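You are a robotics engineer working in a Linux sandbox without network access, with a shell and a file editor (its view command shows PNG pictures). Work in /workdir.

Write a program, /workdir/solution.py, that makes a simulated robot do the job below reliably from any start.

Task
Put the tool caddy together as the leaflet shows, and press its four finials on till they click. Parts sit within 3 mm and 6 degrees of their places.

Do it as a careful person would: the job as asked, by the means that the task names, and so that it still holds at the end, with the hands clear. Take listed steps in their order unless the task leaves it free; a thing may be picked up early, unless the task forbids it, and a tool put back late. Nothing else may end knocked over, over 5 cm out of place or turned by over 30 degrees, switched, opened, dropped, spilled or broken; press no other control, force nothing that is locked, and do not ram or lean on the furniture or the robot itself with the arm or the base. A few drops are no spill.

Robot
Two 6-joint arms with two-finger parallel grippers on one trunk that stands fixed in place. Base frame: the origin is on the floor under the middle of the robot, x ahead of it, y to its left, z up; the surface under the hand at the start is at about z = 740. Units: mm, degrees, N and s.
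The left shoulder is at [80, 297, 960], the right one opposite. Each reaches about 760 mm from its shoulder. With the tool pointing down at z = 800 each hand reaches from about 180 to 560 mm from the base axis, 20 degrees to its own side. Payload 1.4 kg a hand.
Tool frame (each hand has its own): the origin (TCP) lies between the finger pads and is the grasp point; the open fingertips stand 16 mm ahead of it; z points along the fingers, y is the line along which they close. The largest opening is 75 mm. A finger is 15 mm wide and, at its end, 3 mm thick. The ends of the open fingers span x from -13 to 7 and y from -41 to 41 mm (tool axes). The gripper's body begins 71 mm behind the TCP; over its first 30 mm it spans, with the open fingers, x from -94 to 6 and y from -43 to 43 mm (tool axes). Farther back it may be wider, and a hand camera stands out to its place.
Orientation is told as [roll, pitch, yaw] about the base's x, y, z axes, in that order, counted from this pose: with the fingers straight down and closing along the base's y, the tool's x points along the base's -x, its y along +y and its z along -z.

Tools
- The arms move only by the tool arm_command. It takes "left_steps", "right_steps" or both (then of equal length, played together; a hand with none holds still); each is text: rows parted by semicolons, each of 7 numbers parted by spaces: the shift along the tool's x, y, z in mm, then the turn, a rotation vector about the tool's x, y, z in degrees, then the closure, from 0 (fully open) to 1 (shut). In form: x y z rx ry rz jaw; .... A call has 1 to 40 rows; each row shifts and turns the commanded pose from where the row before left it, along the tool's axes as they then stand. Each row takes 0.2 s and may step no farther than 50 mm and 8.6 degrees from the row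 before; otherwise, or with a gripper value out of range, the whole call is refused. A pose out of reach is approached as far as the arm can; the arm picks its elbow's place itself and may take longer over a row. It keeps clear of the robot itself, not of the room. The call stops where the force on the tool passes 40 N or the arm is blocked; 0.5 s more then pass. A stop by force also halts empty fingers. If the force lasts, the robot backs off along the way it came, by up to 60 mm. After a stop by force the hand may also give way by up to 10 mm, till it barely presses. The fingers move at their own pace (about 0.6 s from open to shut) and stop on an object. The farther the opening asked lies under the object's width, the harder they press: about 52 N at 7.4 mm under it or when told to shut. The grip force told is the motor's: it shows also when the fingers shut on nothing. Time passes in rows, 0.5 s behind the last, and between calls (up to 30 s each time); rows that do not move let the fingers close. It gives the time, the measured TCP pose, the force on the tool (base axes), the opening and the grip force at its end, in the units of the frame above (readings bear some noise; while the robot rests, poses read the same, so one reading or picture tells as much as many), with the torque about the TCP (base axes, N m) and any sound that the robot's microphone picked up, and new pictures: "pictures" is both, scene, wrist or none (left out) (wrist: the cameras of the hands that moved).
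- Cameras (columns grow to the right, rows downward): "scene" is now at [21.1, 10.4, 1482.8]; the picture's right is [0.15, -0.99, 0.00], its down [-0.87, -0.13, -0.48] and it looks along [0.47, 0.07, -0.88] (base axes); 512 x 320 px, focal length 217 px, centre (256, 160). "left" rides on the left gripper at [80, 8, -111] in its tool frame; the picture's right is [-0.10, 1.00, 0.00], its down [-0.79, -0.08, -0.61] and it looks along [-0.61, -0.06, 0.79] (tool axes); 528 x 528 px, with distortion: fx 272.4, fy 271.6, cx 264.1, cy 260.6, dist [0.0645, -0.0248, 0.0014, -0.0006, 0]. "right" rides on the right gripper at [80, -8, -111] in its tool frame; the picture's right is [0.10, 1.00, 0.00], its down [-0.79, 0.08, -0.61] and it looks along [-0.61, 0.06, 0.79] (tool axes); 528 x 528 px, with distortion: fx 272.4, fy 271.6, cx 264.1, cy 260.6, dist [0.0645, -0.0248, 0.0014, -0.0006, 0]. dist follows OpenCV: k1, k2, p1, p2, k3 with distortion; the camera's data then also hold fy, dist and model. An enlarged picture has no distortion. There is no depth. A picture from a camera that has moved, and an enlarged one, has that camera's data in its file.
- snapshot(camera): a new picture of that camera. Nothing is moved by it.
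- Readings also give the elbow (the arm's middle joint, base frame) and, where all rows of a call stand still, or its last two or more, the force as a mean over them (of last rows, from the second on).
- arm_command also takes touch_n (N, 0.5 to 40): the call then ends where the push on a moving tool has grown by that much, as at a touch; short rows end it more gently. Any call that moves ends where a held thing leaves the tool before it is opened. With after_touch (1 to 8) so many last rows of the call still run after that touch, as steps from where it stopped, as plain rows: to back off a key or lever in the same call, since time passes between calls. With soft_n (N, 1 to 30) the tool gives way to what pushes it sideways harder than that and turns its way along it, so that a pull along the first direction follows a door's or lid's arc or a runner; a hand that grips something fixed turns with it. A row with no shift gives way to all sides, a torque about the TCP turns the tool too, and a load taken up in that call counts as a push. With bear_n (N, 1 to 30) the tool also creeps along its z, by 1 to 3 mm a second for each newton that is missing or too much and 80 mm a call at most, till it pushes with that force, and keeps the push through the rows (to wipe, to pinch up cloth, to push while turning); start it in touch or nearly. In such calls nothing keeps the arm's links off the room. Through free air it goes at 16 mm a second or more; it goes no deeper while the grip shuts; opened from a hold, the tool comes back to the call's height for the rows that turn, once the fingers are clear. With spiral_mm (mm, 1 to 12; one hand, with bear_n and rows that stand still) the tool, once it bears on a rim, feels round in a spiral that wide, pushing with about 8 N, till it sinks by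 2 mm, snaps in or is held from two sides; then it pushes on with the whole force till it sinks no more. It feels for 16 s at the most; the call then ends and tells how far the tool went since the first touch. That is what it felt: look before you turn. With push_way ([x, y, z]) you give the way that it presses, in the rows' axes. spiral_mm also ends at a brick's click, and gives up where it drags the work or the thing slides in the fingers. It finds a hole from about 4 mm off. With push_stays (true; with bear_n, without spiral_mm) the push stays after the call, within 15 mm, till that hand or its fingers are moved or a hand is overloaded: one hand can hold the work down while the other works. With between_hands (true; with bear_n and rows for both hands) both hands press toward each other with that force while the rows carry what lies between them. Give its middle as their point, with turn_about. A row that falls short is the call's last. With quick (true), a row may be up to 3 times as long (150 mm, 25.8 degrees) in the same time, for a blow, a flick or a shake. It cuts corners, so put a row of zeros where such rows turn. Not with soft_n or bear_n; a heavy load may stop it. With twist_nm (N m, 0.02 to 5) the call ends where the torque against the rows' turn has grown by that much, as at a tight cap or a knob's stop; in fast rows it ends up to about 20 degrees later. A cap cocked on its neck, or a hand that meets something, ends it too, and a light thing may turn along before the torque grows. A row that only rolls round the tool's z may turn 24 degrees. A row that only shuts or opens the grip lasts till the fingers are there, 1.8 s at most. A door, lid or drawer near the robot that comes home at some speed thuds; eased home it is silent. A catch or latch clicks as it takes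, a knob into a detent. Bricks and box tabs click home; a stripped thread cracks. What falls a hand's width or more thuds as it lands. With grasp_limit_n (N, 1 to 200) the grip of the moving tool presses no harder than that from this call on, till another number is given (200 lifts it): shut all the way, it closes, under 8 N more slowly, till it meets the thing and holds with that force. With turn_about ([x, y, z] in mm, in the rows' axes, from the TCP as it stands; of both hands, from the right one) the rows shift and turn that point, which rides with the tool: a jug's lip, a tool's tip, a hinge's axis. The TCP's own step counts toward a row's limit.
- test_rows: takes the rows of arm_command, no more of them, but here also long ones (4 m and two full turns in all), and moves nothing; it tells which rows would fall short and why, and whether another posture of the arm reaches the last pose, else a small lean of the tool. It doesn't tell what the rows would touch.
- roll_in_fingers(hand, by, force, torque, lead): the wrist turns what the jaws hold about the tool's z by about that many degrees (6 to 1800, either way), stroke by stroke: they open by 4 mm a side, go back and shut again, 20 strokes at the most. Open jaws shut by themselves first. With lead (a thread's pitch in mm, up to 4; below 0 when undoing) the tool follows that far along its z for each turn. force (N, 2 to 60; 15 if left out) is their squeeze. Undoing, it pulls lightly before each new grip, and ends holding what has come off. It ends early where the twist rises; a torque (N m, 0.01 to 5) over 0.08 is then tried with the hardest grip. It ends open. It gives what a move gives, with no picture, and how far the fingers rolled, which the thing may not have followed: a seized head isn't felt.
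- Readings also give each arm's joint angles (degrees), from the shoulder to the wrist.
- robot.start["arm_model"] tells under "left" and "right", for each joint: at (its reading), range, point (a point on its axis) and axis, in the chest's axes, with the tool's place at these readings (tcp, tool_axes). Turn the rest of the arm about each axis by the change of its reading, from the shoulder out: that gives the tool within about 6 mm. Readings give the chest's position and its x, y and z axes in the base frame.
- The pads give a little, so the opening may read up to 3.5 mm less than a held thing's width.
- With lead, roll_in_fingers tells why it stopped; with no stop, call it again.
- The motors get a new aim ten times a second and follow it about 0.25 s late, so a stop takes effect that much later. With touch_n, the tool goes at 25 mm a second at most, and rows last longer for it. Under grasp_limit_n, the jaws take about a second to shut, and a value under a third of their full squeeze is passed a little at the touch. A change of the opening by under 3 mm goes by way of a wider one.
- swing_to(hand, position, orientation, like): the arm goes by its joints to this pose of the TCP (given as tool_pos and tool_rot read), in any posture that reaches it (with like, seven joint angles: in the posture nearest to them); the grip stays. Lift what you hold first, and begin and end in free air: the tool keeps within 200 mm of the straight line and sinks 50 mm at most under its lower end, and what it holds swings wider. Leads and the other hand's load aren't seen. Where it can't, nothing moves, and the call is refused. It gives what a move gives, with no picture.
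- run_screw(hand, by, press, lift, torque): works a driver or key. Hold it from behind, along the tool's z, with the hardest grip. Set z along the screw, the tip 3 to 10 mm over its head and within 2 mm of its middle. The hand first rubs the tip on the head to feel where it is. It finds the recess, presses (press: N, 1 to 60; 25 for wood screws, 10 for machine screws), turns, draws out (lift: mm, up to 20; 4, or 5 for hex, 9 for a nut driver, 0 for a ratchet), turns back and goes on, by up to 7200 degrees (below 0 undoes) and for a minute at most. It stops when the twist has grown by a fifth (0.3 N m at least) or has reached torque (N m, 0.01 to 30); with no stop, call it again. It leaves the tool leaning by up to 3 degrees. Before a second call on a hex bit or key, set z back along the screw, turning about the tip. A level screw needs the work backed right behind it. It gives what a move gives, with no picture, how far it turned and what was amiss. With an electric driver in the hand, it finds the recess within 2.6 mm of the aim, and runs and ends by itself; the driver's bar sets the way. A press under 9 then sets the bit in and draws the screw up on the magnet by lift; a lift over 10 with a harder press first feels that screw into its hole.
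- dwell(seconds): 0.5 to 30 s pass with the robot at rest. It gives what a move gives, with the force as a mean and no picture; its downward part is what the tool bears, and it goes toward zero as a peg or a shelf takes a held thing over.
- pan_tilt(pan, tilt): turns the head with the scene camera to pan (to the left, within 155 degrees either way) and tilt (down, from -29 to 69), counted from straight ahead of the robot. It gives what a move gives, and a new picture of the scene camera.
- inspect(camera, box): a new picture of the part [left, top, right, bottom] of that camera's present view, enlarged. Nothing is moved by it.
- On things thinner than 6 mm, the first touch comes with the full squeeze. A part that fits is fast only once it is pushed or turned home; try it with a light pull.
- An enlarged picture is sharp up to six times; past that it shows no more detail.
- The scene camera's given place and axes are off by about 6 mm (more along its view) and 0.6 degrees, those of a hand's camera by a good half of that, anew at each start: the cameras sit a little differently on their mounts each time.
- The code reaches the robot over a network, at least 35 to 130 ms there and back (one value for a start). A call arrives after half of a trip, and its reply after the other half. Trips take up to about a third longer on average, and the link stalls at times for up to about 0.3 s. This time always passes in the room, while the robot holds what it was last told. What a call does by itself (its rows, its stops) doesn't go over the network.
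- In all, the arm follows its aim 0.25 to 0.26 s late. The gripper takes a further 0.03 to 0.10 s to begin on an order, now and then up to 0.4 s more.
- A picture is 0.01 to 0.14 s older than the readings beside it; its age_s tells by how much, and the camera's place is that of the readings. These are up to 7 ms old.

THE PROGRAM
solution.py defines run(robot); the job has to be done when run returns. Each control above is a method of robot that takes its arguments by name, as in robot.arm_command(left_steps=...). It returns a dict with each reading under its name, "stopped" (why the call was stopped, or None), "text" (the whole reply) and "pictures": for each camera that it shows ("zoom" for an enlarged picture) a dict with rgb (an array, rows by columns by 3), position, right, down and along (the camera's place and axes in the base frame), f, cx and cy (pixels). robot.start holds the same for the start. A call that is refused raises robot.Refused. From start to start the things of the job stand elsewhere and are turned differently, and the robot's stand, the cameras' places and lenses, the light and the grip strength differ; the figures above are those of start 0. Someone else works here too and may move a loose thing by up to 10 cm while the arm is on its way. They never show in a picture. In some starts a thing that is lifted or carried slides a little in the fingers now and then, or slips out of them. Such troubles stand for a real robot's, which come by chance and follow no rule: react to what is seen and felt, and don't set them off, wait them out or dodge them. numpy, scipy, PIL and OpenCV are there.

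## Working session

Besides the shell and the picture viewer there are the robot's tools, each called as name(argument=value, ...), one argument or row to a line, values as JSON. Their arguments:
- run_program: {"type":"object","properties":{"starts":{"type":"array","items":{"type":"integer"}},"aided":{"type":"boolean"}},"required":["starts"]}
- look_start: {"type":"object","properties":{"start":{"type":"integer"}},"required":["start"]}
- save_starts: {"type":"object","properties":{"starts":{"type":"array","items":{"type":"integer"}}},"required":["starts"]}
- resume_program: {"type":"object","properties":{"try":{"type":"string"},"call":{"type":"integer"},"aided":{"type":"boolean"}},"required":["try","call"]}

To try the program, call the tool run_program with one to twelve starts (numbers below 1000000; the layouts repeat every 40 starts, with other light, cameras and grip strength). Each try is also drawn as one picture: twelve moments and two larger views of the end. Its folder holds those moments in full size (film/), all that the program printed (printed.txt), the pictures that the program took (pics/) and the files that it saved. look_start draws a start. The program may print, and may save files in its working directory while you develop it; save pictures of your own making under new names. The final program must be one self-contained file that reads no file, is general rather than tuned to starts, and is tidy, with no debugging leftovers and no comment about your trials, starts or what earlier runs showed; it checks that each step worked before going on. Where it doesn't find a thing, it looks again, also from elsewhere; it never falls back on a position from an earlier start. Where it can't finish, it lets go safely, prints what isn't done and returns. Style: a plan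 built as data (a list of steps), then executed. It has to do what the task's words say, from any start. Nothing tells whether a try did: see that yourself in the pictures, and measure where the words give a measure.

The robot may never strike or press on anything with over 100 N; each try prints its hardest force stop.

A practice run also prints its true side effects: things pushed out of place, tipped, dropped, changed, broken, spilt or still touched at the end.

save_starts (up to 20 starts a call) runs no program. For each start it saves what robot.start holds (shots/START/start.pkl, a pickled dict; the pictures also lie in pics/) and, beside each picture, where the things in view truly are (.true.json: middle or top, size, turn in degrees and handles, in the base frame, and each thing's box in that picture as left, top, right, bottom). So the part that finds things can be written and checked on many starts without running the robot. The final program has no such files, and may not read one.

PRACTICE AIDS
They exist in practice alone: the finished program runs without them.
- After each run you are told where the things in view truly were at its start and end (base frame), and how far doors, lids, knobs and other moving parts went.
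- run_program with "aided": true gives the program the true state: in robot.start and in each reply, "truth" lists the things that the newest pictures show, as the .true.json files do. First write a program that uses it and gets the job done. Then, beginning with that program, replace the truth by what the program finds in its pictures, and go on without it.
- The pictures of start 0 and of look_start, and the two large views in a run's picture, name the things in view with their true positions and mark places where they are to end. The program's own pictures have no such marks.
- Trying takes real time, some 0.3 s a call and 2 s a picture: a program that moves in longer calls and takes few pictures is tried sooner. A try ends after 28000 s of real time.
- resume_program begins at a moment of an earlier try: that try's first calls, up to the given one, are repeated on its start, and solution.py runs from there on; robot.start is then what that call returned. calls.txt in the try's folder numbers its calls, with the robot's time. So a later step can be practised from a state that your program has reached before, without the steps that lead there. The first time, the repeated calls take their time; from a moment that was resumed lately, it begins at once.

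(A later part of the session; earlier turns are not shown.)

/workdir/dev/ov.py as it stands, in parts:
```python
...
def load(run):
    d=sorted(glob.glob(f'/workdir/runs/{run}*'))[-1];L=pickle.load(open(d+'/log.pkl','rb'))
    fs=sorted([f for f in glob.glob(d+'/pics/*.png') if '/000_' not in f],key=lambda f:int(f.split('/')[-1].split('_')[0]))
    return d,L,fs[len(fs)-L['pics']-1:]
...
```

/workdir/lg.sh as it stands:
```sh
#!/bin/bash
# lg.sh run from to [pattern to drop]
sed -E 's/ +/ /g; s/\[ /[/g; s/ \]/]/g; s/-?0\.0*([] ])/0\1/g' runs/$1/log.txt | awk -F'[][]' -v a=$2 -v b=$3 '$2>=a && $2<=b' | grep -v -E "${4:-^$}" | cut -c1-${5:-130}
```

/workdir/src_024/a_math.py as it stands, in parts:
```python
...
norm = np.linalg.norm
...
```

run_program(
  starts=[40,46,52,53,54,55,56,57,82,88,89,98],
)

```text
start 40: the program ran to its end; ended at 1306 s after 635 calls; force stops 0; side effects: none; picture: runs/025_start40/film.png
truly, at the start (base frame, mm): caddy base middle [406.0, 79.0, 748.0], turned -66.0 degrees; grooved post middle [449.0, -109.0, 793.0], turned -102.0 degrees; grooved post middle [437.0, -165.0, 793.0], turned 168.0 degrees; grooved post middle [424.0, -222.0, 793.0], turned -12.0 degrees; grooved post middle [412.0, -279.0, 793.0], turned -102.0 degrees; cross divider middle [285.0, 377.0, 777.0], turned -101.0 degrees; short panel middle [367.0, 361.0, 781.0], turned -101.0 degrees; long panel middle [450.0, 346.0, 781.0], turned -101.0 degrees; cross divider middle [326.0, 369.0, 777.0], turned -101.0 degrees; short panel middle [409.0, 354.0, 781.0], turned -101.0 degrees; long panel middle [491.0, 338.0, 781.0], turned -101.0 degrees; handle board middle [533.0, 331.0, 807.0], turned -101.0 degrees; turned finial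 middle [561.0, 34.0, 753.0], turned -20.0 degrees; turned finial middle [245.0, 214.0, 753.0], turned -156.0 degrees; turned finial middle [251.0, -160.0, 753.0], turned 30.0 degrees; turned finial middle [249.0, -79.0, 753.0], turned -6.0 degrees
truly, at the end (base frame, mm): caddy base middle [407.0, 79.0, 748.0], turned -66.0 degrees; grooved post middle [421.0, 176.0, 789.0], turned -155.0 degrees; grooved post middle [490.0, 25.0, 789.0], turned 115.0 degrees; grooved post middle [392.0, -19.0, 789.0], turned 25.0 degrees; grooved post middle [324.0, 133.0, 789.0], turned -66.0 degrees; cross divider middle [394.0, 105.0, 780.0], turned -155.0 degrees; short panel middle [442.0, 4.0, 791.0], turned -156.0 degrees; long panel middle [455.0, 100.0, 791.0], turned 114.0 degrees; cross divider middle [417.0, 53.0, 780.0], turned -156.0 degrees; short panel middle [372.0, 154.0, 791.0], turned -156.0 degrees; long panel middle [358.0, 57.0, 791.0], turned 114.0 degrees; handle board middle [405.0, 79.0, 817.0], turned 115.0 degrees; turned finial middle [490.0, 25.0, 839.0], turned -9.0 degrees; turned finial middle [392.0, -19.0, 839.0], turned -179.0 degrees; turned finial middle [421.0, 176.0, 839.0], turned -177.0 degrees; turned finial middle [324.0, 133.0, 839.0], turned 153.0 degrees
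The caddy is put together.
real 2968 s, calls 635

start 46: the program ran to its end; ended at 1301 s after 591 calls; force stops 0; side effects: none; picture: runs/025_start46/film.png
truly, at the start (base frame, mm): caddy base middle [459.0, 190.0, 748.0], turned -172.0 degrees; grooved post middle [536.0, -88.0, 793.0], turned -115.0 degrees; grooved post middle [511.0, -141.0, 793.0], turned 155.0 degrees; grooved post middle [487.0, -193.0, 793.0], turned -25.0 degrees; grooved post middle [462.0, -246.0, 793.0], turned -115.0 degrees; cross divider middle [252.0, 369.0, 777.0], turned -81.0 degrees; short panel middle [335.0, 382.0, 781.0], turned -81.0 degrees; long panel middle [418.0, 396.0, 781.0], turned -81.0 degrees; cross divider middle [293.0, 376.0, 777.0], turned -81.0 degrees; short panel middle [376.0, 389.0, 781.0], turned -81.0 degrees; long panel middle [459.0, 403.0, 781.0], turned -81.0 degrees; handle board middle [501.0, 410.0, 807.0], turned -81.0 degrees; turned finial middle [333.0, -171.0, 753.0], turned -38.0 degrees; turned finial middle [509.0, -9.0, 753.0], turned 58.0 degrees; turned finial middle [231.0, 200.0, 753.0], turned 169.0 degrees; turned finial middle [376.0, -250.0, 753.0], turned -98.0 degrees
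truly, at the end (base frame, mm): caddy base middle [337.0, 38.0, 748.0], turned -171.0 degrees; grooved post middle [411.0, 102.0, 789.0], turned -172.0 degrees; grooved post middle [428.0, -2.0, 789.0], turned 99.0 degrees; grooved post middle [263.0, -27.0, 789.0], turned 9.0 degrees; grooved post middle [247.0, 78.0, 789.0], turned -81.0 degrees; cross divider middle [364.0, 42.0, 780.0], turned -81.0 degrees; short panel middle [255.0, 25.0, 791.0], turned 99.0 degrees; long panel middle [345.0, -15.0, 791.0], turned -172.0 degrees; cross divider middle [309.0, 33.0, 780.0], turned 99.0 degrees; short panel middle [419.0, 49.0, 791.0], turned 99.0 degrees; long panel middle [329.0, 90.0, 791.0], turned -172.0 degrees; handle board middle [336.0, 37.0, 817.0], turned -171.0 degrees; turned finial middle [428.0, -2.0, 839.0], turned -149.0 degrees; turned finial middle [263.0, -27.0, 839.0], turned 76.0 degrees; turned finial middle [411.0, 102.0, 839.0], turned -121.0 degrees; turned finial middle [247.0, 78.0, 839.0], turned -104.0 degrees
The caddy is put together.
real 2933 s, calls 591

start 52: the program ran to its end; ended at 1226 s after 606 calls; force stops 0; side effects: none; picture: runs/025_start52/film.png
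truly, at the start (base frame, mm): caddy base middle [468.0, -19.0, 748.0], turned 152.0 degrees; grooved post middle [559.0, -215.0, 793.0], turned -112.0 degrees; grooved post middle [538.0, -269.0, 793.0], turned 158.0 degrees; grooved post middle [516.0, -323.0, 793.0], turned -22.0 degrees; grooved post middle [495.0, -377.0, 793.0], turned -112.0 degrees; cross divider middle [260.0, 276.0, 777.0], turned -72.0 degrees; short panel middle [340.0, 302.0, 781.0], turned -72.0 degrees; long panel middle [420.0, 328.0, 781.0], turned -72.0 degrees; cross divider middle [300.0, 289.0, 777.0], turned -72.0 degrees; short panel middle [380.0, 315.0, 781.0], turned -72.0 degrees; long panel middle [460.0, 341.0, 781.0], turned -72.0 degrees; handle board middle [500.0, 354.0, 807.0], turned -72.0 degrees; turned finial middle [333.0, -257.0, 753.0], turned -159.0 degrees; turned finial middle [389.0, 130.0, 753.0], turned -165.0 degrees; turned finial middle [292.0, -412.0, 753.0], turned 77.0 degrees; turned finial middle [397.0, -227.0, 753.0], turned 121.0 degrees
truly, at the end (base frame, mm): caddy base middle [378.0, 10.0, 748.0], turned -179.0 degrees; grooved post middle [296.0, -45.0, 789.0], turned 1.0 degrees; grooved post middle [293.0, 61.0, 789.0], turned -89.0 degrees; grooved post middle [462.0, -42.0, 789.0], turned 92.0 degrees; grooved post middle [460.0, 65.0, 789.0], turned -179.0 degrees; cross divider middle [349.0, 10.0, 780.0], turned -89.0 degrees; short panel middle [461.0, 11.0, 791.0], turned -89.0 degrees; long panel middle [376.0, 63.0, 791.0], turned 1.0 degrees; cross divider middle [405.0, 11.0, 780.0], turned -89.0 degrees; short panel middle [294.0, 7.0, 791.0], turned -88.0 degrees; long panel middle [379.0, -44.0, 791.0], turned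 1.0 degrees; handle board middle [378.0, 10.0, 817.0], turned 1.0 degrees; turned finial middle [293.0, 61.0, 839.0], turned 172.0 degrees; turned finial middle [460.0, 65.0, 839.0], turned -20.0 degrees; turned finial middle [296.0, -45.0, 839.0], turned 113.0 degrees; turned finial middle [462.0, -42.0, 839.0], turned 23.0 degrees
The caddy is put together.
real 2864 s, calls 606

start 53: the program ran to its end; ended at 1386 s after 669 calls; force stops 0; side effects: none; picture: runs/025_start53/film.png
truly, at the start (base frame, mm): caddy base middle [479.0, 15.0, 748.0], turned -106.0 degrees; grooved post middle [508.0, -171.0, 793.0], turned -97.0 degrees; grooved post middle [501.0, -228.0, 793.0], turned 173.0 degrees; grooved post middle [493.0, -286.0, 793.0], turned -7.0 degrees; grooved post middle [486.0, -343.0, 793.0], turned -97.0 degrees; cross divider middle [325.0, 317.0, 777.0], turned -100.0 degrees; short panel middle [408.0, 302.0, 781.0], turned -100.0 degrees; long panel middle [491.0, 288.0, 781.0], turned -100.0 degrees; cross divider middle [367.0, 310.0, 777.0], turned -100.0 degrees; short panel middle [450.0, 295.0, 781.0], turned -100.0 degrees; long panel middle [532.0, 281.0, 781.0], turned -100.0 degrees; handle board middle [574.0, 274.0, 807.0], turned -100.0 degrees; turned finial middle [589.0, -309.0, 753.0], turned -151.0 degrees; turned finial middle [325.0, -36.0, 753.0], turned -85.0 degrees; turned finial middle [301.0, -270.0, 753.0], turned -103.0 degrees; turned finial middle [418.0, -203.0, 753.0], turned -161.0 degrees
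truly, at the end (base frame, mm): caddy base middle [396.0, 13.0, 748.0], turned -106.0 degrees; grooved post middle [368.0, 107.0, 789.0], turned -107.0 degrees; grooved post middle [470.0, 77.0, 789.0], turned 161.0 degrees; grooved post middle [423.0, -82.0, 789.0], turned 73.0 degrees; grooved post middle [321.0, -52.0, 789.0], turned -16.0 degrees; cross divider middle [403.0, 40.0, 780.0], turned 164.0 degrees; short panel middle [372.0, -67.0, 791.0], turned 164.0 degrees; long panel middle [446.0, -2.0, 791.0], turned 74.0 degrees; cross divider middle [387.0, -14.0, 780.0], turned 164.0 degrees; short panel middle [420.0, 92.0, 791.0], turned 163.0 degrees; long panel middle [345.0, 28.0, 791.0], turned 74.0 degrees; handle board middle [395.0, 12.0, 817.0], turned 74.0 degrees; turned finial middle [368.0, 107.0, 839.0], turned -129.0 degrees; turned finial middle [470.0, 77.0, 839.0], turned -33.0 degrees; turned finial middle [423.0, -82.0, 839.0], turned -149.0 degrees; turned finial middle [321.0, -52.0, 839.0], turned -57.0 degrees
The caddy is put together.
real 3089 s, calls 669

start 54: the program ran to its end; ended at 1350 s after 666 calls; force stops 0; side effects: none; picture: runs/025_start54/film.png
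truly, at the start (base frame, mm): caddy base middle [459.0, 66.0, 748.0], turned 171.0 degrees; grooved post middle [498.0, -151.0, 793.0], turned -85.0 degrees; grooved post middle [504.0, -209.0, 793.0], turned -175.0 degrees; grooved post middle [509.0, -267.0, 793.0], turned 5.0 degrees; grooved post middle [515.0, -325.0, 793.0], turned -85.0 degrees; cross divider middle [413.0, 342.0, 777.0], turned -110.0 degrees; short panel middle [491.0, 313.0, 781.0], turned -110.0 degrees; long panel middle [570.0, 284.0, 781.0], turned -110.0 degrees; cross divider middle [452.0, 328.0, 777.0], turned -110.0 degrees; short panel middle [531.0, 299.0, 781.0], turned -110.0 degrees; long panel middle [610.0, 269.0, 781.0], turned -110.0 degrees; handle board middle [649.0, 255.0, 807.0], turned -110.0 degrees; turned finial middle [322.0, 190.0, 753.0], turned -150.0 degrees; turned finial middle [268.0, -371.0, 753.0], turned 9.0 degrees; turned finial middle [340.0, -272.0, 753.0], turned 125.0 degrees; turned finial middle [577.0, -158.0, 753.0], turned 69.0 degrees
truly, at the end (base frame, mm): caddy base middle [370.0, 64.0, 748.0], turned 171.0 degrees; grooved post middle [296.0, 129.0, 789.0], turned -99.0 degrees; grooved post middle [460.0, 103.0, 789.0], turned 171.0 degrees; grooved post middle [443.0, -2.0, 789.0], turned 81.0 degrees; grooved post middle [279.0, 24.0, 789.0], turned -9.0 degrees; cross divider middle [396.0, 59.0, 780.0], turned 81.0 degrees; short panel middle [452.0, 50.0, 791.0], turned 81.0 degrees; long panel middle [361.0, 11.0, 791.0], turned 171.0 degrees; cross divider middle [341.0, 68.0, 780.0], turned 81.0 degrees; short panel middle [287.0, 77.0, 791.0], turned 81.0 degrees; long panel middle [377.0, 116.0, 791.0], turned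 171.0 degrees; handle board middle [369.0, 64.0, 817.0], turned 171.0 degrees; turned finial middle [460.0, 103.0, 839.0], turned -172.0 degrees; turned finial middle [296.0, 129.0, 839.0], turned -134.0 degrees; turned finial middle [279.0, 24.0, 839.0], turned -165.0 degrees; turned finial middle [443.0, -2.0, 839.0], turned 1.0 degrees
The caddy is put together.
real 2914 s, calls 666

start 55: the program ran to its end; ended at 1338 s after 668 calls; force stops 0; side effects: none; picture: runs/025_start55/film.png
truly, at the start (base frame, mm): caddy base middle [496.0, 114.0, 748.0], turned -163.0 degrees; grooved post middle [494.0, -162.0, 793.0], turned -88.0 degrees; grooved post middle [496.0, -220.0, 793.0], turned -178.0 degrees; grooved post middle [498.0, -278.0, 793.0], turned 2.0 degrees; grooved post middle [500.0, -336.0, 793.0], turned -88.0 degrees; cross divider middle [355.0, 308.0, 777.0], turned -84.0 degrees; short panel middle [439.0, 316.0, 781.0], turned -84.0 degrees; long panel middle [522.0, 325.0, 781.0], turned -84.0 degrees; cross divider middle [397.0, 312.0, 777.0], turned -84.0 degrees; short panel middle [480.0, 321.0, 781.0], turned -84.0 degrees; long panel middle [564.0, 329.0, 781.0], turned -84.0 degrees; handle board middle [606.0, 333.0, 807.0], turned -84.0 degrees; turned finial middle [596.0, -136.0, 753.0], turned -122.0 degrees; turned finial middle [556.0, -53.0, 753.0], turned 10.0 degrees; turned finial middle [591.0, -382.0, 753.0], turned 163.0 degrees; turned finial middle [432.0, -198.0, 753.0], turned -124.0 degrees
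truly, at the end (base frame, mm): caddy base middle [386.0, 20.0, 748.0], turned -163.0 degrees; grooved post middle [291.0, 47.0, 789.0], turned -73.0 degrees; grooved post middle [450.0, 95.0, 789.0], turned -163.0 degrees; grooved post middle [481.0, -6.0, 789.0], turned 107.0 degrees; grooved post middle [322.0, -55.0, 789.0], turned 17.0 degrees; cross divider middle [413.0, 28.0, 780.0], turned -73.0 degrees; short panel middle [466.0, 44.0, 791.0], turned -73.0 degrees; long panel middle [401.0, -31.0, 791.0], turned 17.0 degrees; cross divider middle [360.0, 12.0, 780.0], turned -73.0 degrees; short panel middle [306.0, -4.0, 791.0], turned -73.0 degrees; long panel middle [370.0, 71.0, 791.0], turned 17.0 degrees; handle board middle [387.0, 20.0, 817.0], turned 17.0 degrees; turned finial middle [450.0, 95.0, 839.0], turned -76.0 degrees; turned finial middle [481.0, -6.0, 839.0], turned -50.0 degrees; turned finial middle [322.0, -55.0, 839.0], turned -120.0 degrees; turned finial middle [291.0, 47.0, 839.0], turned -77.0 degrees
The caddy is put together.
real 2954 s, calls 668

start 56: the program ran to its end; ended at 1462 s after 700 calls; force stops 0; side effects: none; picture: runs/025_start56/film.png
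truly, at the start (base frame, mm): caddy base middle [461.0, 58.0, 748.0], turned 93.0 degrees; grooved post middle [455.0, -133.0, 793.0], turned -59.0 degrees; grooved post middle [485.0, -183.0, 793.0], turned -149.0 degrees; grooved post middle [515.0, -232.0, 793.0], turned 31.0 degrees; grooved post middle [545.0, -282.0, 793.0], turned -59.0 degrees; cross divider middle [351.0, 392.0, 777.0], turned -119.0 degrees; short panel middle [425.0, 351.0, 781.0], turned -119.0 degrees; long panel middle [498.0, 310.0, 781.0], turned -119.0 degrees; cross divider middle [388.0, 371.0, 777.0], turned -119.0 degrees; short panel middle [461.0, 330.0, 781.0], turned -119.0 degrees; long panel middle [535.0, 289.0, 781.0], turned -119.0 degrees; handle board middle [571.0, 268.0, 807.0], turned -119.0 degrees; turned finial middle [593.0, -2.0, 753.0], turned 118.0 degrees; turned finial middle [325.0, 5.0, 753.0], turned -156.0 degrees; turned finial middle [385.0, -420.0, 753.0], turned -50.0 degrees; turned finial middle [381.0, -357.0, 753.0], turned 17.0 degrees
truly, at the end (base frame, mm): caddy base middle [370.0, 33.0, 748.0], turned 94.0 degrees; grooved post middle [323.0, -53.0, 789.0], turned 4.0 degrees; grooved post middle [311.0, 113.0, 789.0], turned -86.0 degrees; grooved post middle [417.0, 120.0, 789.0], turned -176.0 degrees; grooved post middle [429.0, -46.0, 789.0], turned 94.0 degrees; cross divider middle [371.0, 6.0, 780.0], turned -176.0 degrees; short panel middle [375.0, -49.0, 791.0], turned -176.0 degrees; long panel middle [423.0, 36.0, 791.0], turned 94.0 degrees; cross divider middle [367.0, 62.0, 780.0], turned -176.0 degrees; short panel middle [364.0, 116.0, 791.0], turned -176.0 degrees; long panel middle [317.0, 30.0, 791.0], turned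 94.0 degrees; handle board middle [369.0, 34.0, 817.0], turned 94.0 degrees; turned finial middle [417.0, 120.0, 839.0], turned -153.0 degrees; turned finial middle [323.0, -53.0, 839.0], turned 161.0 degrees; turned finial middle [429.0, -46.0, 839.0], turned -9.0 degrees; turned finial middle [311.0, 113.0, 839.0], turned -155.0 degrees
The caddy is put together.
real 3313 s, calls 700

start 57: the program ran to its end; ended at 1378 s after 680 calls; force stops 0; side effects: none; picture: runs/025_start57/film.png
truly, at the start (base frame, mm): caddy base middle [269.0, 133.0, 748.0], turned 30.0 degrees; grooved post middle [412.0, -201.0, 793.0], turned -81.0 degrees; grooved post middle [421.0, -258.0, 793.0], turned -171.0 degrees; grooved post middle [429.0, -315.0, 793.0], turned 9.0 degrees; grooved post middle [438.0, -373.0, 793.0], turned -81.0 degrees; cross divider middle [282.0, 351.0, 777.0], turned -85.0 degrees; short panel middle [366.0, 359.0, 781.0], turned -85.0 degrees; long panel middle [449.0, 366.0, 781.0], turned -85.0 degrees; cross divider middle [324.0, 355.0, 777.0], turned -85.0 degrees; short panel middle [407.0, 362.0, 781.0], turned -85.0 degrees; long panel middle [491.0, 370.0, 781.0], turned -85.0 degrees; handle board middle [533.0, 373.0, 807.0], turned -85.0 degrees; turned finial middle [332.0, -65.0, 753.0], turned 43.0 degrees; turned finial middle [244.0, -150.0, 753.0], turned 12.0 degrees; turned finial middle [519.0, -122.0, 753.0], turned -114.0 degrees; turned finial middle [248.0, -264.0, 753.0], turned 53.0 degrees
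truly, at the end (base frame, mm): caddy base middle [334.0, 79.0, 748.0], turned 29.0 degrees; grooved post middle [235.0, 85.0, 789.0], turned -61.0 degrees; grooved post middle [381.0, 166.0, 789.0], turned -151.0 degrees; grooved post middle [432.0, 72.0, 789.0], turned 119.0 degrees; grooved post middle [287.0, -8.0, 789.0], turned 29.0 degrees; cross divider middle [357.0, 92.0, 780.0], turned 119.0 degrees; short panel middle [261.0, 39.0, 791.0], turned 119.0 degrees; long panel middle [360.0, 32.0, 791.0], turned -151.0 degrees; cross divider middle [308.0, 65.0, 780.0], turned 119.0 degrees; short panel middle [407.0, 118.0, 791.0], turned 119.0 degrees; long panel middle [308.0, 125.0, 791.0], turned -151.0 degrees; handle board middle [333.0, 78.0, 817.0], turned -151.0 degrees; turned finial middle [432.0, 72.0, 839.0], turned -39.0 degrees; turned finial middle [381.0, 166.0, 839.0], turned -173.0 degrees; turned finial middle [235.0, 85.0, 839.0], turned -38.0 degrees; turned finial middle [287.0, -8.0, 839.0], turned 42.0 degrees
Trouble in the step 'press the four finials on': the right arm fell short by 26 mm.
The caddy is put together.
real 3170 s, calls 680

start 82: the program ran to its end; ended at 1501 s after 742 calls; force stops 2, the hardest at 40 N; side effects: none; picture: runs/025_start82/film.png
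truly, at the start (base frame, mm): caddy base middle [432.0, 107.0, 748.0], turned 14.0 degrees; grooved post middle [580.0, -40.0, 793.0], turned -107.0 degrees; grooved post middle [563.0, -96.0, 793.0], turned 163.0 degrees; grooved post middle [547.0, -151.0, 793.0], turned -17.0 degrees; grooved post middle [530.0, -207.0, 793.0], turned -107.0 degrees; cross divider middle [343.0, 411.0, 777.0], turned -104.0 degrees; short panel middle [425.0, 391.0, 781.0], turned -104.0 degrees; long panel middle [506.0, 371.0, 781.0], turned -104.0 degrees; cross divider middle [384.0, 401.0, 777.0], turned -104.0 degrees; short panel middle [465.0, 381.0, 781.0], turned -104.0 degrees; long panel middle [547.0, 361.0, 781.0], turned -104.0 degrees; handle board middle [588.0, 351.0, 807.0], turned -104.0 degrees; turned finial middle [403.0, -122.0, 753.0], turned -119.0 degrees; turned finial middle [663.0, -145.0, 753.0], turned -147.0 degrees; turned finial middle [537.0, -322.0, 753.0], turned -159.0 degrees; turned finial middle [687.0, -234.0, 753.0], turned -156.0 degrees
truly, at the end (base frame, mm): caddy base middle [432.0, 107.0, 748.0], turned 14.0 degrees; grooved post middle [500.0, 179.0, 789.0], turned -166.0 degrees; grooved post middle [526.0, 76.0, 789.0], turned 104.0 degrees; grooved post middle [365.0, 36.0, 789.0], turned 14.0 degrees; grooved post middle [338.0, 139.0, 789.0], turned -76.0 degrees; cross divider middle [458.0, 114.0, 780.0], turned 104.0 degrees; short panel middle [513.0, 127.0, 791.0], turned 105.0 degrees; long panel middle [445.0, 56.0, 791.0], turned -166.0 degrees; cross divider middle [404.0, 101.0, 780.0], turned 104.0 degrees; short panel middle [351.0, 88.0, 791.0], turned 104.0 degrees; long panel middle [419.0, 159.0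, 791.0], turned -166.0 degrees; handle board middle [431.0, 107.0, 817.0], turned -166.0 degrees; turned finial middle [500.0, 179.0, 839.0], turned -5.0 degrees; turned finial middle [526.0, 76.0, 839.0], turned -72.0 degrees; turned finial middle [338.0, 139.0, 839.0], turned -99.0 degrees; turned finial middle [365.0, 36.0, 839.0], turned -159.0 degrees
Trouble in the step 'set the handle board into the dividers': the left arm was stopped (stopped in row 2 (left hand): the force on the tool passed its limit at 40 N (the readings are from after the stop); the commanded pose is now the measured one).
The caddy is put together.
real 3226 s, calls 742

start 88: the program ran to its end; ended at 763 s after 357 calls; force stops 0; side effects: none; picture: runs/025_start88/film.png
truly, at the start (base frame, mm): caddy base middle [539.0, 99.0, 748.0], turned 84.0 degrees; grooved post middle [556.0, -126.0, 793.0], turned -89.0 degrees; grooved post middle [558.0, -184.0, 793.0], turned -179.0 degrees; grooved post middle [559.0, -242.0, 793.0], turned 1.0 degrees; grooved post middle [561.0, -300.0, 793.0], turned -89.0 degrees; cross divider middle [361.0, 382.0, 777.0], turned -101.0 degrees; short panel middle [443.0, 366.0, 781.0], turned -101.0 degrees; long panel middle [526.0, 351.0, 781.0], turned -101.0 degrees; cross divider middle [402.0, 374.0, 777.0], turned -101.0 degrees; short panel middle [484.0, 358.0, 781.0], turned -101.0 degrees; long panel middle [567.0, 343.0, 781.0], turned -101.0 degrees; handle board middle [608.0, 335.0, 807.0], turned -101.0 degrees; turned finial middle [323.0, -156.0, 753.0], turned 94.0 degrees; turned finial middle [377.0, -52.0, 753.0], turned 101.0 degrees; turned finial middle [645.0, -60.0, 753.0], turned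 -173.0 degrees; turned finial middle [417.0, -123.0, 753.0], turned 157.0 degrees
truly, at the end (base frame, mm): caddy base middle [390.0, -17.0, 748.0], turned 84.0 degrees; grooved post middle [328.0, -94.0, 789.0], turned -7.0 degrees; grooved post middle [452.0, 59.0, 789.0], turned 174.0 degrees; grooved post middle [433.0, -105.0, 789.0], turned 84.0 degrees; grooved post middle [346.0, 71.0, 789.0], turned -96.0 degrees; cross divider middle [388.0, -46.0, 780.0], turned 174.0 degrees; short panel middle [443.0, 366.0, 781.0], turned -101.0 degrees; long panel middle [526.0, 351.0, 781.0], turned -101.0 degrees; cross divider middle [396.0, 19.0, 759.0], turned 172.0 degrees; short panel middle [485.0, 358.0, 781.0], turned -101.0 degrees; long panel middle [567.0, 343.0, 781.0], turned -101.0 degrees; handle board middle [608.0, 335.0, 807.0], turned -101.0 degrees; turned finial middle [323.0, -156.0, 753.0], turned 94.0 degrees; turned finial middle [429.0, -274.0, 753.0], turned 56.0 degrees; turned finial middle [645.0, -60.0, 753.0], turned -173.0 degrees; turned finial middle [404.0, -202.0, 753.0], turned 156.0 degrees
Trouble in the step 'set the two dividers into their slots': the left arm was stopped (stopped in row 28 (left hand): the held thing left the tool; the commanded pose is now the measured one).
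Trouble in the step 'set the two dividers into their slots': the fingers did not shut on the divider.
Trouble in the step 'set the two dividers into their slots': the fingers did not shut on the divider.
Trouble in the step 'set the two dividers into their slots': the fingers did not shut on the divider.
Trouble in the step 'set the two dividers into their slots': the fingers did not shut on the divider.
ENOUGH
real 1497 s, calls 357

start 89: the program ran to its end; ended at 1351 s after 632 calls; force stops 0; side effects: none; picture: runs/025_start89/film.png
truly, at the start (base frame, mm): caddy base middle [390.0, 60.0, 748.0], turned 17.0 degrees; grooved post middle [410.0, -190.0, 793.0], turned 169.0 degrees; grooved post middle [399.0, -247.0, 793.0], turned -11.0 degrees; grooved post middle [389.0, -304.0, 793.0], turned -101.0 degrees; cross divider middle [339.0, 307.0, 777.0], turned -89.0 degrees; short panel middle [423.0, 308.0, 781.0], turned -89.0 degrees; long panel middle [507.0, 309.0, 781.0], turned -89.0 degrees; cross divider middle [381.0, 308.0, 777.0], turned -89.0 degrees; short panel middle [465.0, 309.0, 781.0], turned -89.0 degrees; long panel middle [549.0, 310.0, 781.0], turned -89.0 degrees; handle board middle [591.0, 310.0, 807.0], turned -89.0 degrees; turned finial middle [444.0, 197.0, 753.0], turned 114.0 degrees; turned finial middle [231.0, 177.0, 753.0], turned -155.0 degrees; turned finial middle [542.0, 9.0, 753.0], turned -94.0 degrees; turned finial middle [285.0, -211.0, 753.0], turned -135.0 degrees; post rack middle [405.0, -218.0, 750.0], turned -101.0 degrees
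truly, at the end (base frame, mm): caddy base middle [361.0, 30.0, 748.0], turned 17.0 degrees; grooved post middle [424.0, 105.0, 789.0], turned -163.0 degrees; grooved post middle [456.0, 4.0, 789.0], turned 107.0 degrees; grooved post middle [297.0, -45.0, 789.0], turned 17.0 degrees; grooved post middle [266.0, 56.0, 789.0], turned -73.0 degrees; cross divider middle [388.0, 39.0, 780.0], turned 107.0 degrees; short panel middle [440.0, 55.0, 791.0], turned 107.0 degrees; long panel middle [345.0, 81.0, 791.0], turned -163.0 degrees; cross divider middle [334.0, 23.0, 780.0], turned 107.0 degrees; short panel middle [281.0, 5.0, 791.0], turned 107.0 degrees; long panel middle [377.0, -21.0, 791.0], turned -163.0 degrees; handle board middle [361.0, 31.0, 817.0], turned -163.0 degrees; turned finial middle [297.0, -45.0, 839.0], turned 11.0 degrees; turned finial middle [424.0, 105.0, 839.0], turned -78.0 degrees; turned finial middle [456.0, 4.0, 839.0], turned -48.0 degrees; turned finial middle [266.0, 56.0, 839.0], turned 173.0 degrees
Trouble in the step 'press the four finials on': the finial is not where it was.
The caddy is put together.
real 2970 s, calls 632

start 98: the program ran to its end; ended at 1417 s after 664 calls; force stops 0; side effects: cd finial3 is still touched; picture: runs/025_start98/film.png
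truly, at the start (base frame, mm): caddy base middle [363.0, 55.0, 748.0], turned 145.0 degrees; grooved post middle [271.0, -196.0, 793.0], turned -61.0 degrees; grooved post middle [299.0, -247.0, 793.0], turned -151.0 degrees; grooved post middle [327.0, -298.0, 793.0], turned 29.0 degrees; grooved post middle [354.0, -349.0, 793.0], turned -61.0 degrees; cross divider middle [298.0, 327.0, 777.0], turned -99.0 degrees; short panel middle [381.0, 314.0, 781.0], turned -99.0 degrees; long panel middle [464.0, 301.0, 781.0], turned -99.0 degrees; cross divider middle [339.0, 320.0, 777.0], turned -99.0 degrees; short panel middle [422.0, 308.0, 781.0], turned -99.0 degrees; long panel middle [505.0, 295.0, 781.0], turned -99.0 degrees; handle board middle [547.0, 289.0, 807.0], turned -99.0 degrees; turned finial middle [203.0, -126.0, 753.0], turned -92.0 degrees; turned finial middle [360.0, -127.0, 753.0], turned 8.0 degrees; turned finial middle [170.0, 50.0, 753.0], turned 95.0 degrees; turned finial middle [519.0, -263.0, 753.0], turned 62.0 degrees
truly, at the end (base frame, mm): caddy base middle [363.0, 55.0, 748.0], turned 145.0 degrees; grooved post middle [326.0, 146.0, 789.0], turned -125.0 degrees; grooved post middle [265.0, 60.0, 790.0], turned -35.0 degrees; grooved post middle [462.0, 50.0, 789.0], turned 145.0 degrees; grooved post middle [400.0, -36.0, 789.0], turned 55.0 degrees; cross divider middle [339.0, 72.0, 780.0], turned 55.0 degrees; short panel middle [431.0, 7.0, 791.0], turned 54.0 degrees; long panel middle [332.0, 12.0, 791.0], turned 144.0 degrees; cross divider middle [385.0, 39.0, 780.0], turned 55.0 degrees; short panel middle [295.0, 104.0, 791.0], turned 54.0 degrees; long panel middle [393.0, 98.0, 791.0], turned 145.0 degrees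; handle board middle [362.0, 55.0, 817.0], turned 145.0 degrees; turned finial middle [400.0, -36.0, 839.0], turned -36.0 degrees; turned finial middle [462.0, 50.0, 839.0], turned 77.0 degrees; turned finial middle [170.0, 50.0, 753.0], turned 95.0 degrees; turned finial middle [265.0, 61.0, 839.0], turned 78.0 degrees
Trouble in the step 'gather the finials': the right arm fell short by 46 mm.
Trouble in the step 'gather the finials': the finial is not where it was.
Trouble in the step 'press the four finials on': the right arm fell short by 29 mm.
Trouble in the step 'press the four finials on': the right arm fell short by 35 mm.
Trouble in the step 'press the four finials on': the right arm fell short by 21 mm.
ENOUGH
real 3074 s, calls 664
```

```bash
cd /workdir; python /tmp/q4.py 025; n=$(grep -m1 -n TROUBLE runs/025_start88/log.txt | cut -d: -f1); sed -n "$((n-22)),$((n+3))p" runs/025_start88/log.txt | cut -c1-150; cd dev; python - <<'E'
from ov import *
d,L,fs=load('025_start88')
i=[k for k,c in enumerate(L['calls']) if c[2].get('stopped')][0]
for k in range(i-5,i+4):
    n,a,r=L['calls'][k]
    print(k+1,n,len(a.get('left_steps','').split(';')),[r.get(x) for x in ('t','left_tool_pos','left_tool_rot','left_opening','left_gripper_force','heard')])
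print(L['calls'][i][2]['text'][:900])
E
```

```text
0 169 xy pct [0.67 1.06 1.59 1.96] z [-3.45 -1.15 -0.05  0.82  2.22]
1 114 xy pct [0.59 0.85 1.36 1.67] z [-2.67 -1.05 -0.06  1.06  2.18]
2 58 xy pct [0.68 1.21 1.75 2.01] z [-3.68 -1.06  0.4   1.11  3.04]
3 36 xy pct [0.69 1.03 1.29 1.79] z [-1.44 -0.63  0.11  0.9   2.44]
4 13 xy pct [0.68 1.16 1.51 2.23] z [-3.45 -0.95  0.5   1.28  1.9 ]
5 11 xy pct [0.63 0.99 1.12 1.72] z [-1.29 -0.35 -0.02  0.46  3.23]
post 48 misses 2 err<1.3: n,miss 47 1.0  >1.3: 3 1.0
divider 28 misses 3 err<1.3: n,miss 26 3.0  >1.3: 0 0.0
long 22 misses 4 err<1.3: n,miss 47 4.0  >1.3: 1 0.0
short 22 misses 7 err<1.3: n,miss 49 7.0  >1.3: 2 0.0
handle 12 misses 0 err<1.3: n,miss 19 0.0  >1.3: 3 0.0
finial 45 misses 1 err<1.3: n,miss 43 0.0  >1.3: 1 1.0
[196] obs76 l base s=0.78 [ 0.4 -0.  -0.2] [-0.  -0.  -0.1] 0.6s
[196] obs77 r+l post s=0.71 [-0.  -0.  -0.1] [-0.  -0.   0.2] 0.6s
[196] obs78 r+l post s=0.71 [-0.1 -0.1 -0.1] [-0.1 -0.   0.4] 1.3s
[196] feet 2 [-0.65 -0.88 22.17] held [ 1.48 -0.01  1.28 -0.36  0.14  0.5 ]
[197] lower 4.0 [-0.16 -0.21  4.99] 2.4
[198] lower -7.0 [ 0.13 -0.77 -0.24] 6.8
[199] push 10 [ 0.16  3.25  1.63  2.68 -1.54  0.17] [-1.1, -1.5, 8.0] [0.02, 0.04, 0.01] ['t:398.4']
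[199] pushed [ 0.98  0.04 -1.2 ] 21.7
[200] eased [-1.66  0.69  1.33]
[206] obs79 r base s=0.75 [-0.2  0.5  1.2] [-0.   0.2 -0.2] 0.8s
[207] obs80 l base s=0.69 [-0.5  0.   0.2] [0.1 0.  0.1] 0.9s
[207] obs81 r+l post s=0.74 [-0.3 -0.1  0.2] [-0.1  0.1  0.3] 0.6s
[207] slack [-0.37 -0.1   0.34 -0.09  0.09  0.31]
[207] JOB divider 12.7 left [403.12 374.6  746.  ] [14.  0. 44.] lean 12.0 [-28.   0.  -7.]
[211] obs82 l panel rack s=0.67 [ 0.  -1.1  0.9] [ 0.3 -0.1 -0.2] 1.3s
[211] obs83 l divider s=0.71 [-0.  -0.1 -0. ] [-0.1 -0.1  0. ] 0.4s
[214] obs84 l panel rack s=0.64 [ 0.1 -0.3 -0.2] [ 0.  -0.1 -0. ] 0.9s
[214] obs85 l divider s=0.71 [ 0.   0.1 -0. ] [ 0.1 -0.   0.1] 0.4s
[214] pre-grasp 0 [ 0.59 -0.95  0.74]
[215] down [-0.38  0.28 -0.26] [ 0.24  0.19 -0.18]
[217] opening 5.2
[220] STOPPED stopped in row 28 (left hand): the held thing left the tool; the commanded pose is now the measured one
[220] TROUBLE the left arm was stopped (stopped in row 28 (left hand): the held thing left the tool; the commanded pose is now the measured one) 
[232] obs86 h base s=0.77 [-0.1  0.6 -0.1] [ 0.  -0.  -0.2] 1.2s
[233] obs87 h panel rack s=0.68 [ 1.  -0.4  0. ] [ 0.   0.  -0.6] 1.2s
[234] obs88 h post rack s=0.71 [ 0.2 -0.4 -0. ] [-0.   0.  -0.3] 0.5s
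215 arm_command 11 [440.1, [404.2, 394.1, 793.6], [-4.4, -12.2, 80.1], 17.5, 0.1, None]
216 arm_command 3 [441.4, [404.5, 394.0, 794.0], [-4.4, -12.3, 80.1], 17.5, 0.0, None]
217 arm_command 1 [442.4, [404.6, 393.9, 794.0], [-4.5, -12.3, 80.1], 5.2, 50.3, None]
218 arm_command 9 [444.9, [404.7, 393.6, 811.7], [-4.5, -12.1, 80.0], 5.2, 50.1, None]
219 arm_command 6 [446.7, [404.6, 393.2, 850.8], [-4.7, -11.7, 79.9], 5.2, 50.3, None]
220 arm_command 28 [453.9, [400.6, -7.4, 854.3], [-4.5, -14.2, -5.7], 0.0, 35.0, None]
221 arm_command 3 [455.1, [400.8, -7.1, 854.3], [-4.5, -14.2, -5.7], 0.0, 35.4, None]
222 arm_command 1 [456.2, [401.2, -6.9, 854.5], [-4.6, -14.2, -5.7], 8.1, 0.1, None]
223 arm_command 9 [458.6, [399.1, -8.6, 868.5], [-4.5, -13.5, -5.7], 8.1, 0.0, None]
t: 453.9
left_tool_pos: [400.6, -7.4, 854.3]
left_tool_rot: [-4.5, -14.2, -5.7]
left_ft_force: [0.0, 0.3, -0.7]
left_mean force: [-0.6, 0.54, 2.33]
left_ft_torque: [0.0, -0.02, -0.03]
left_opening: 0.0
left_gripper_force: 35.0
left_joint angles: [40.6, 40.2, 0.0, 78.2, 47.2, 94.3, 33.7]
left_elbow: [201.8, 177.0, 1162.7]
right_tool_pos: [305.6, -313.1, 1005.0]
right_tool_rot: [-4.6, -42.4, 78.6]
right_ft_force: [-0.3, -0.4, -0.7]
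right_mean force: [-2.22, 0.58, -1.47]
right_ft_torque: [-0.01, -0.01, 0.02]
right_opening: 75.2
right_gripper_force: 0.2
right_joint angles: [-22.2, -7.3, 0.0, 109.0, 81.9, 47.5, -100.4]
right_elbow: [46.6, -294.1, 1222.3]
left joints allow a turn about the tool's z of: [160.0, -80.0]
chest position: [-0.1, 0.1, 960.1]
chest axes: [[1.0, 0.0, 0.0], [0.0, 1.0, 0.0], [0.0, 0.0, 1.0]]
head pan, tilt: [-0.1, 62.1]
stopped in row 28 (left hand): the held thing left 
```

View /workdir/runs/025_start88/film.png

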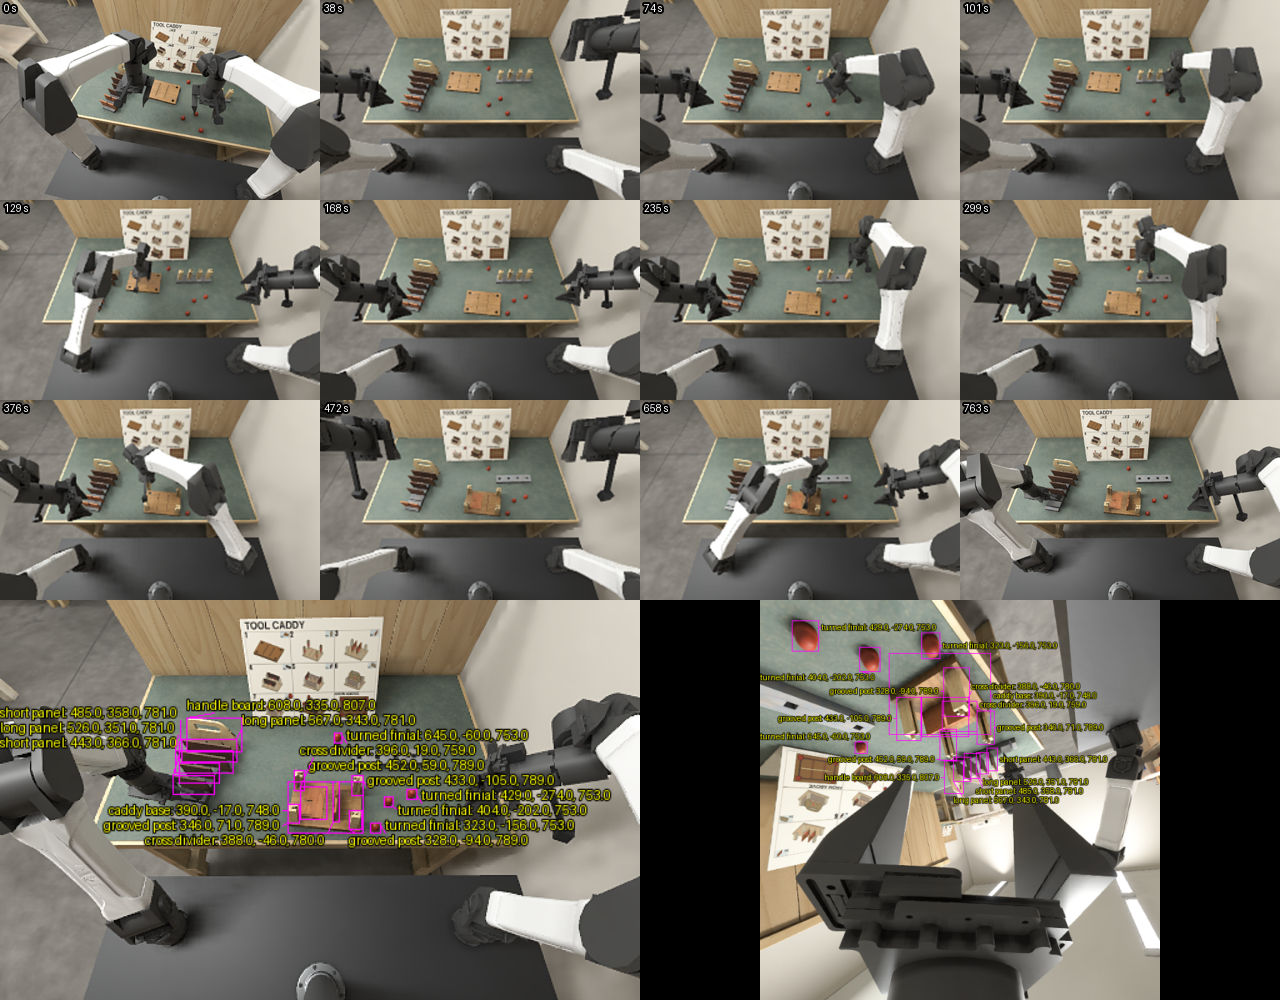

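```bash
cd /workdir && grep -l "held thing left" runs/*/log.txt; grep -h -c "JOB" runs/01[5-9]*/log.txt runs/02*/log.txt | paste -sd' '; python - <<'E'
import glob,re,numpy as np
for f in sorted(glob.glob('runs/02[045]*/log.txt')):
    ev=[];first=False
    for l in open(f):
        if 'JOB' in l: kind=l.split()[2];first=True
        m=re.search(r'feet \d .* held \[(.*?)\]',l)
        if m:
            v=np.array(m[1].split(),float)
            if first and (np.linalg.norm(v[:3])>2.6 or np.linalg.norm(v[3:])>4): ev.append(f"{l.split()[0]}{kind} {np.linalg.norm(v[:3]):.1f}mm {np.linalg.norm(v[3:]):.1f}deg")
            first=False
    print(f[5:16],'; '.join(ev))
E
```

```text
runs/025_start88/log.txt
0 0 0 0 0 0 0 0 0 0 5 11 0 5 4 12 14 10 6 15 15 14 15 5 16 15 16 0 0 0 18 6 15 16 15 15 18 6 16 15 0 15 15 15 15 15 15 15 15 16 16 10 16 14
020_start0/ [25]post 4.7mm 1.7deg; [413]finial 2.6mm 0.1deg
020_start15 [495]finial 2.6mm 0.2deg; [559]finial 3.0mm 0.3deg
020_start18 [219]long 6.5mm 1.3deg; [256]long 5.0mm 1.3deg; [339]short 2.7mm 3.0deg; [411]finial 2.6mm 0.2deg; [446]finial 2.9mm 0.3deg
020_start19 [449]finial 3.1mm 0.1deg; [513]finial 4.0mm 0.3deg
020_start2/ 
020_start3/ [491]handle 6.2mm 2.7deg; [622]finial 2.8mm 0.1deg
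020_start6/ [207]divider 1.8mm 4.7deg; [242]divider 1.3mm 4.5deg; [317]long 2.7mm 0.3deg; [353]short 2.9mm 2.0deg; [528]finial 2.6mm 0.3deg
020_start8/ [228]divider 1.5mm 6.4deg; [287]long 5.1mm 0.2deg; [330]long 7.7mm 10.0deg; [559]finial 4.4mm 0.2deg
024_start41 [121]post 2.8mm 1.0deg; [306]divider 10.7mm 1.0deg; [489]short 5.5mm 2.6deg; [656]finial 3.7mm 0.2deg
024_start42 
024_start43 [524]finial 2.9mm 0.1deg; [551]finial 3.6mm 0.2deg
024_start44 [577]finial 3.6mm 0.1deg
024_start45 [133]post 3.2mm 0.5deg
024_start47 [437]long 6.4mm 1.1deg; [578]short 3.2mm 3.5deg; [680]finial 3.0mm 0.1deg; [781]finial 3.7mm 0.2deg; [819]finial 3.6mm 0.3deg
024_start48 [330]post 2.7mm 0.8deg; [377]divider 0.8mm 4.5deg; [776]finial 2.6mm 0.1deg; [885]finial 6.7mm 0.5deg; [985]finial 3.3mm 0.1deg
024_start49 [56]post 2.8mm 0.6deg; [181]divider 2.7mm 6.6deg
024_start50 [794]finial 2.6mm 0.1deg; [912]finial 4.3mm 0.3deg
024_start51 [459]finial 2.7mm 0.1deg; [491]finial 2.9mm 0.2deg; [529]finial 3.3mm 0.2deg
024_start58 
024_start59 
025_start40 [301]long 11.9mm 5.2deg
025_start46 [310]long 3.4mm 0.8deg; [539]finial 3.7mm 0.1deg; [568]finial 2.8mm 0.1deg
025_start52 [527]finial 3.3mm 0.1deg; [555]finial 2.8mm 0.1deg
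025_start53 
025_start54 [621]finial 2.6mm 0.2deg
025_start55 [136]post 3.1mm 0.4deg; [168]post 2.8mm 0.4deg; [249]divider 2.9mm 1.3deg; [308]long 5.2mm 1.0deg; [572]finial 2.9mm 0.2deg; [598]finial 2.7mm 0.3deg
025_start56 [234]divider 0.4mm 5.1deg; [385]long 3.1mm 0.5deg
025_start57 
025_start82 [337]long 3.2mm 0.5deg
025_start88 
025_start89 
025_start98 [492]handle 3.4mm 0.6deg; [600]finial 2.8mm 0.2deg
```

```bash
cd /workdir && grep -E "SHORT|TROUBLE|JOB finial" runs/025_start{98,57,82,89}/log.txt | cut -c9-330; ./lg.sh 025_start98 30 75 'File|\^|^ |push |haul' 140
```

```text
_start98/log.txt:[41] SHORT 45.97 ["row 3 (row 3: the arm would meet the robot's body; short by 7.0 mm and 0.0 degrees)"]
_start98/log.txt:[42] TROUBLE the right arm fell short by 46 mm 
_start98/log.txt:[59] TROUBLE the finial is not where it was 
_start98/log.txt:[517] JOB finial 11.92 left [ 349.81 -125.61  740.  ] [-4.1   0.   19.09] lean 20.0 [-83. -53.  70.]
_start98/log.txt:[549] JOB finial 11.25 right [254.93 -52.97 740.  ] [-2.08  0.   18.8 ] lean 10.0 [-83.  53.  70.]
_start98/log.txt:[583] JOB finial 10.96 right [ 510.25 -260.53  740.  ] [-2.08  0.   18.8 ] lean 10.0 [83. 53. 70.]
_start98/log.txt:[622] SHORT 15.81 ["row 5 (row 5: the arm would meet the robot's body; short by 4.0 mm and 0.0 degrees)"]
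_start98/log.txt:[624] SHORT 28.85 ["row 1 (row 1: the arm would meet the robot's body; short by 10.0 mm and 1.0 degrees)"]
_start98/log.txt:[625] TROUBLE the right arm fell short by 29 mm 
_start98/log.txt:[642] SHORT 18.87 ["row 5 (row 5: the arm would meet the robot's body; short by 8.0 mm and 0.0 degrees)"]
_start98/log.txt:[644] SHORT 34.7 ["row 1 (row 1: the arm would meet the robot's body; short by 15.0 mm and 1.0 degrees)"]
_start98/log.txt:[645] TROUBLE the right arm fell short by 35 mm 
_start98/log.txt:[647] SHORT 40.8 ["row 1 (row 1: the arm would meet the robot's body; short by 7.0 mm and 1.0 degrees)"]
_start98/log.txt:[663] SHORT 20.69 ["row 5 (row 5: the arm would meet the robot's body; short by 8.0 mm and 0.0 degrees)"]
_start98/log.txt:[664] TROUBLE the right arm fell short by 21 mm 
_start57/log.txt:[513] JOB finial 12.21 left [335.74 -54.19 740.  ] [-2.08  0.   18.8 ] lean 10.0 [-83.  53.  70.]
_start57/log.txt:[544] JOB finial 12.1 left [ 247.58 -138.23  740.  ] [-2.08  0.   18.8 ] lean 10.0 [-83. -53.  70.]
_start57/log.txt:[556] SHORT 25.89 ['row 14 (row 14: the arm would meet the other arm; short by 7.0 mm and 2.0 degrees)']
_start57/log.txt:[557] TROUBLE the right arm fell short by 26 mm 
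_start57/log.txt:[560] SHORT 17.44 ['row 11 (row 11: the arm would meet the other arm; short by 12.0 mm and 0.0 degrees)']
_start57/log.txt:[583] JOB finial 12.1 left [432.32 -24.26 740.  ] [-2.08  0.   18.8 ] lean 10.0 [-83. -53.  70.]
_start57/log.txt:[613] JOB finial 11.98 right [ 525.96 -112.06  740.  ] [-2.08  0.   18.8 ] lean 10.0 [ 83. -53.  70.]
_start57/log.txt:[646] JOB finial 11.83 right [ 250.82 -252.29  740.  ] [-2.08  0.   18.8 ] lean 10.0 [83. 53. 70.]
_start82/log.txt:[447] TROUBLE the left arm was stopped (stopped in row 2 (left hand): the force on the tool passed its limit at 40 N (the readings are from after the stop); the commanded pose is now the measured one) 
_start82/log.txt:[506] JOB finial 12.31 left [379.59 -48.86 740.  ] [-2.08  0.   18.8 ] lean 10.0 [-83. -53.  70.]
_start82/log.txt:[541] JOB finial 11.56 right [ 536.5  -321.44  740.  ] [-4.1   0.   19.09] lean 20.0 [ 83. -53.  70.]
_start82/log.txt:[608] JOB finial 11.82 left [380.36 -48.73 740.  ] [-4.1   0.   19.09] lean 20.0 [-83.  53.  70.]
_start82/log.txt:[669] JOB finial 12.2 left [381.6  -48.91 740.  ] [-2.08  0.   18.8 ] lean 10.0 [83. 53. 70.]
_start89/log.txt:[475] JOB finial 12.45 right [ 284.23 -211.91  740.  ] [-2.08  0.   18.8 ] lean 10.0 [-83.  53.  70.]
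_start89/log.txt:[478] TROUBLE the finial is not where it was 
_start89/log.txt:[491] JOB finial 12.51 right [ 350.82 -139.58  740.  ] [-2.08  0.   18.8 ] lean 10.0 [-83.  53.  70.]
_start89/log.txt:[518] JOB finial 12.19 left [440.65 193.32 740.  ] [-2.08  0.   18.8 ] lean 10.0 [-83. -53.  70.]
_start89/log.txt:[545] JOB finial 10.17 left [538.41   6.46 740.  ] [-6.    0.   18.86] lean 30.0 [ 83. -53.  70.]
_start89/log.txt:[573] JOB finial 5.58 left [227.93 172.17 740.  ] [ 3.11  0.   19.01] lean 15.0 [83. 53. 70.]
[35] obs10 r finial s=0.71 [0.4 0.8 0] [0.1 -0.2 -0.1] 0.4s
[37] obs11 r finial s=0.74 [10.1 13.7 1.1] [0.7 -0.1 0.1] 0.6s
[40] obs12 r finial s=0.68 [-1.3 0.8 0.5] [-0.1 -0.1 -0.3] 0.4s
[40] pre-grasp 0 [0.78 0.24 -0.83]
[41] SHORT 45.97 ["row 3 (row 3: the arm would meet the robot's body; short by 7.0 mm and 0 degrees)"]
[42] TROUBLE the right arm fell short by 46 mm 
[54] obs13 h base s=0.91 [0.4 -0.6 0] [0 0 0.5] 0.4s
[55] obs14 h panel rack s=0.77 [0.8 0.3 0] [0 0 1.1] 0.9s
[56] obs15 h post rack s=0.84 [-1. -0.2 0] [0 0 -1.6] 1.5s
[56] base [357.57 55.64 756.] 144.55
[56] panel rack [417.5 309.18 760] -98.83
[56] post rack [307.28 -271.85 760] -61.57
[56] finial [510.25 -260.53 740] 0.0
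[56] finial [349.81 -125.61 740] 0.0
[56] finial [254.79 -51.85 740] 74.55
[56] finial [166.98 49.43 740] 0.0
[59] obs16 l finial s=0.18 [0 0 0] [0 0 0] 0.5s
[59] obs17 l finial s=0.34 [0 0 0] [0 0 0] 0.5s
[59] TROUBLE the finial is not where it was 
[70] obs18 h base s=0.91 [0.3 -0.6 0] [0 0 0.6] 0.5s
[71] obs19 h panel rack s=0.77 [0.9 0.2 0] [0 0 1.2] 0.7s
[72] obs20 h post rack s=0.84 [-0.8 0 0] [0 0 -1.6] 0.9s
[72] base [357.58 55.6 756.] 144.55
[72] panel rack [417.45 309.12 760] -98.82
[72] post rack [307.33 -271.89 760] -61.56
[72] finial [510.25 -260.53 740] 0.0
[72] finial [349.81 -125.61 740] 0.0
[72] finial [254.79 -51.85 740] 74.55
[72] finial [166.98 49.43 740] 0.0
[72] JOB post 12.7 right [348.75 -348.39 760] [-1. 0 60] lean 15.0 [-83. 53. 0]
[75] obs21 r post rack s=0.79 [6.9 -1.3 -2.5] [-0.5 -0.9 1.2] 1.1s
[75] obs22 r post s=0.81 [0.1 0 0] [0 -0.1 -0.1] 0.4s
```

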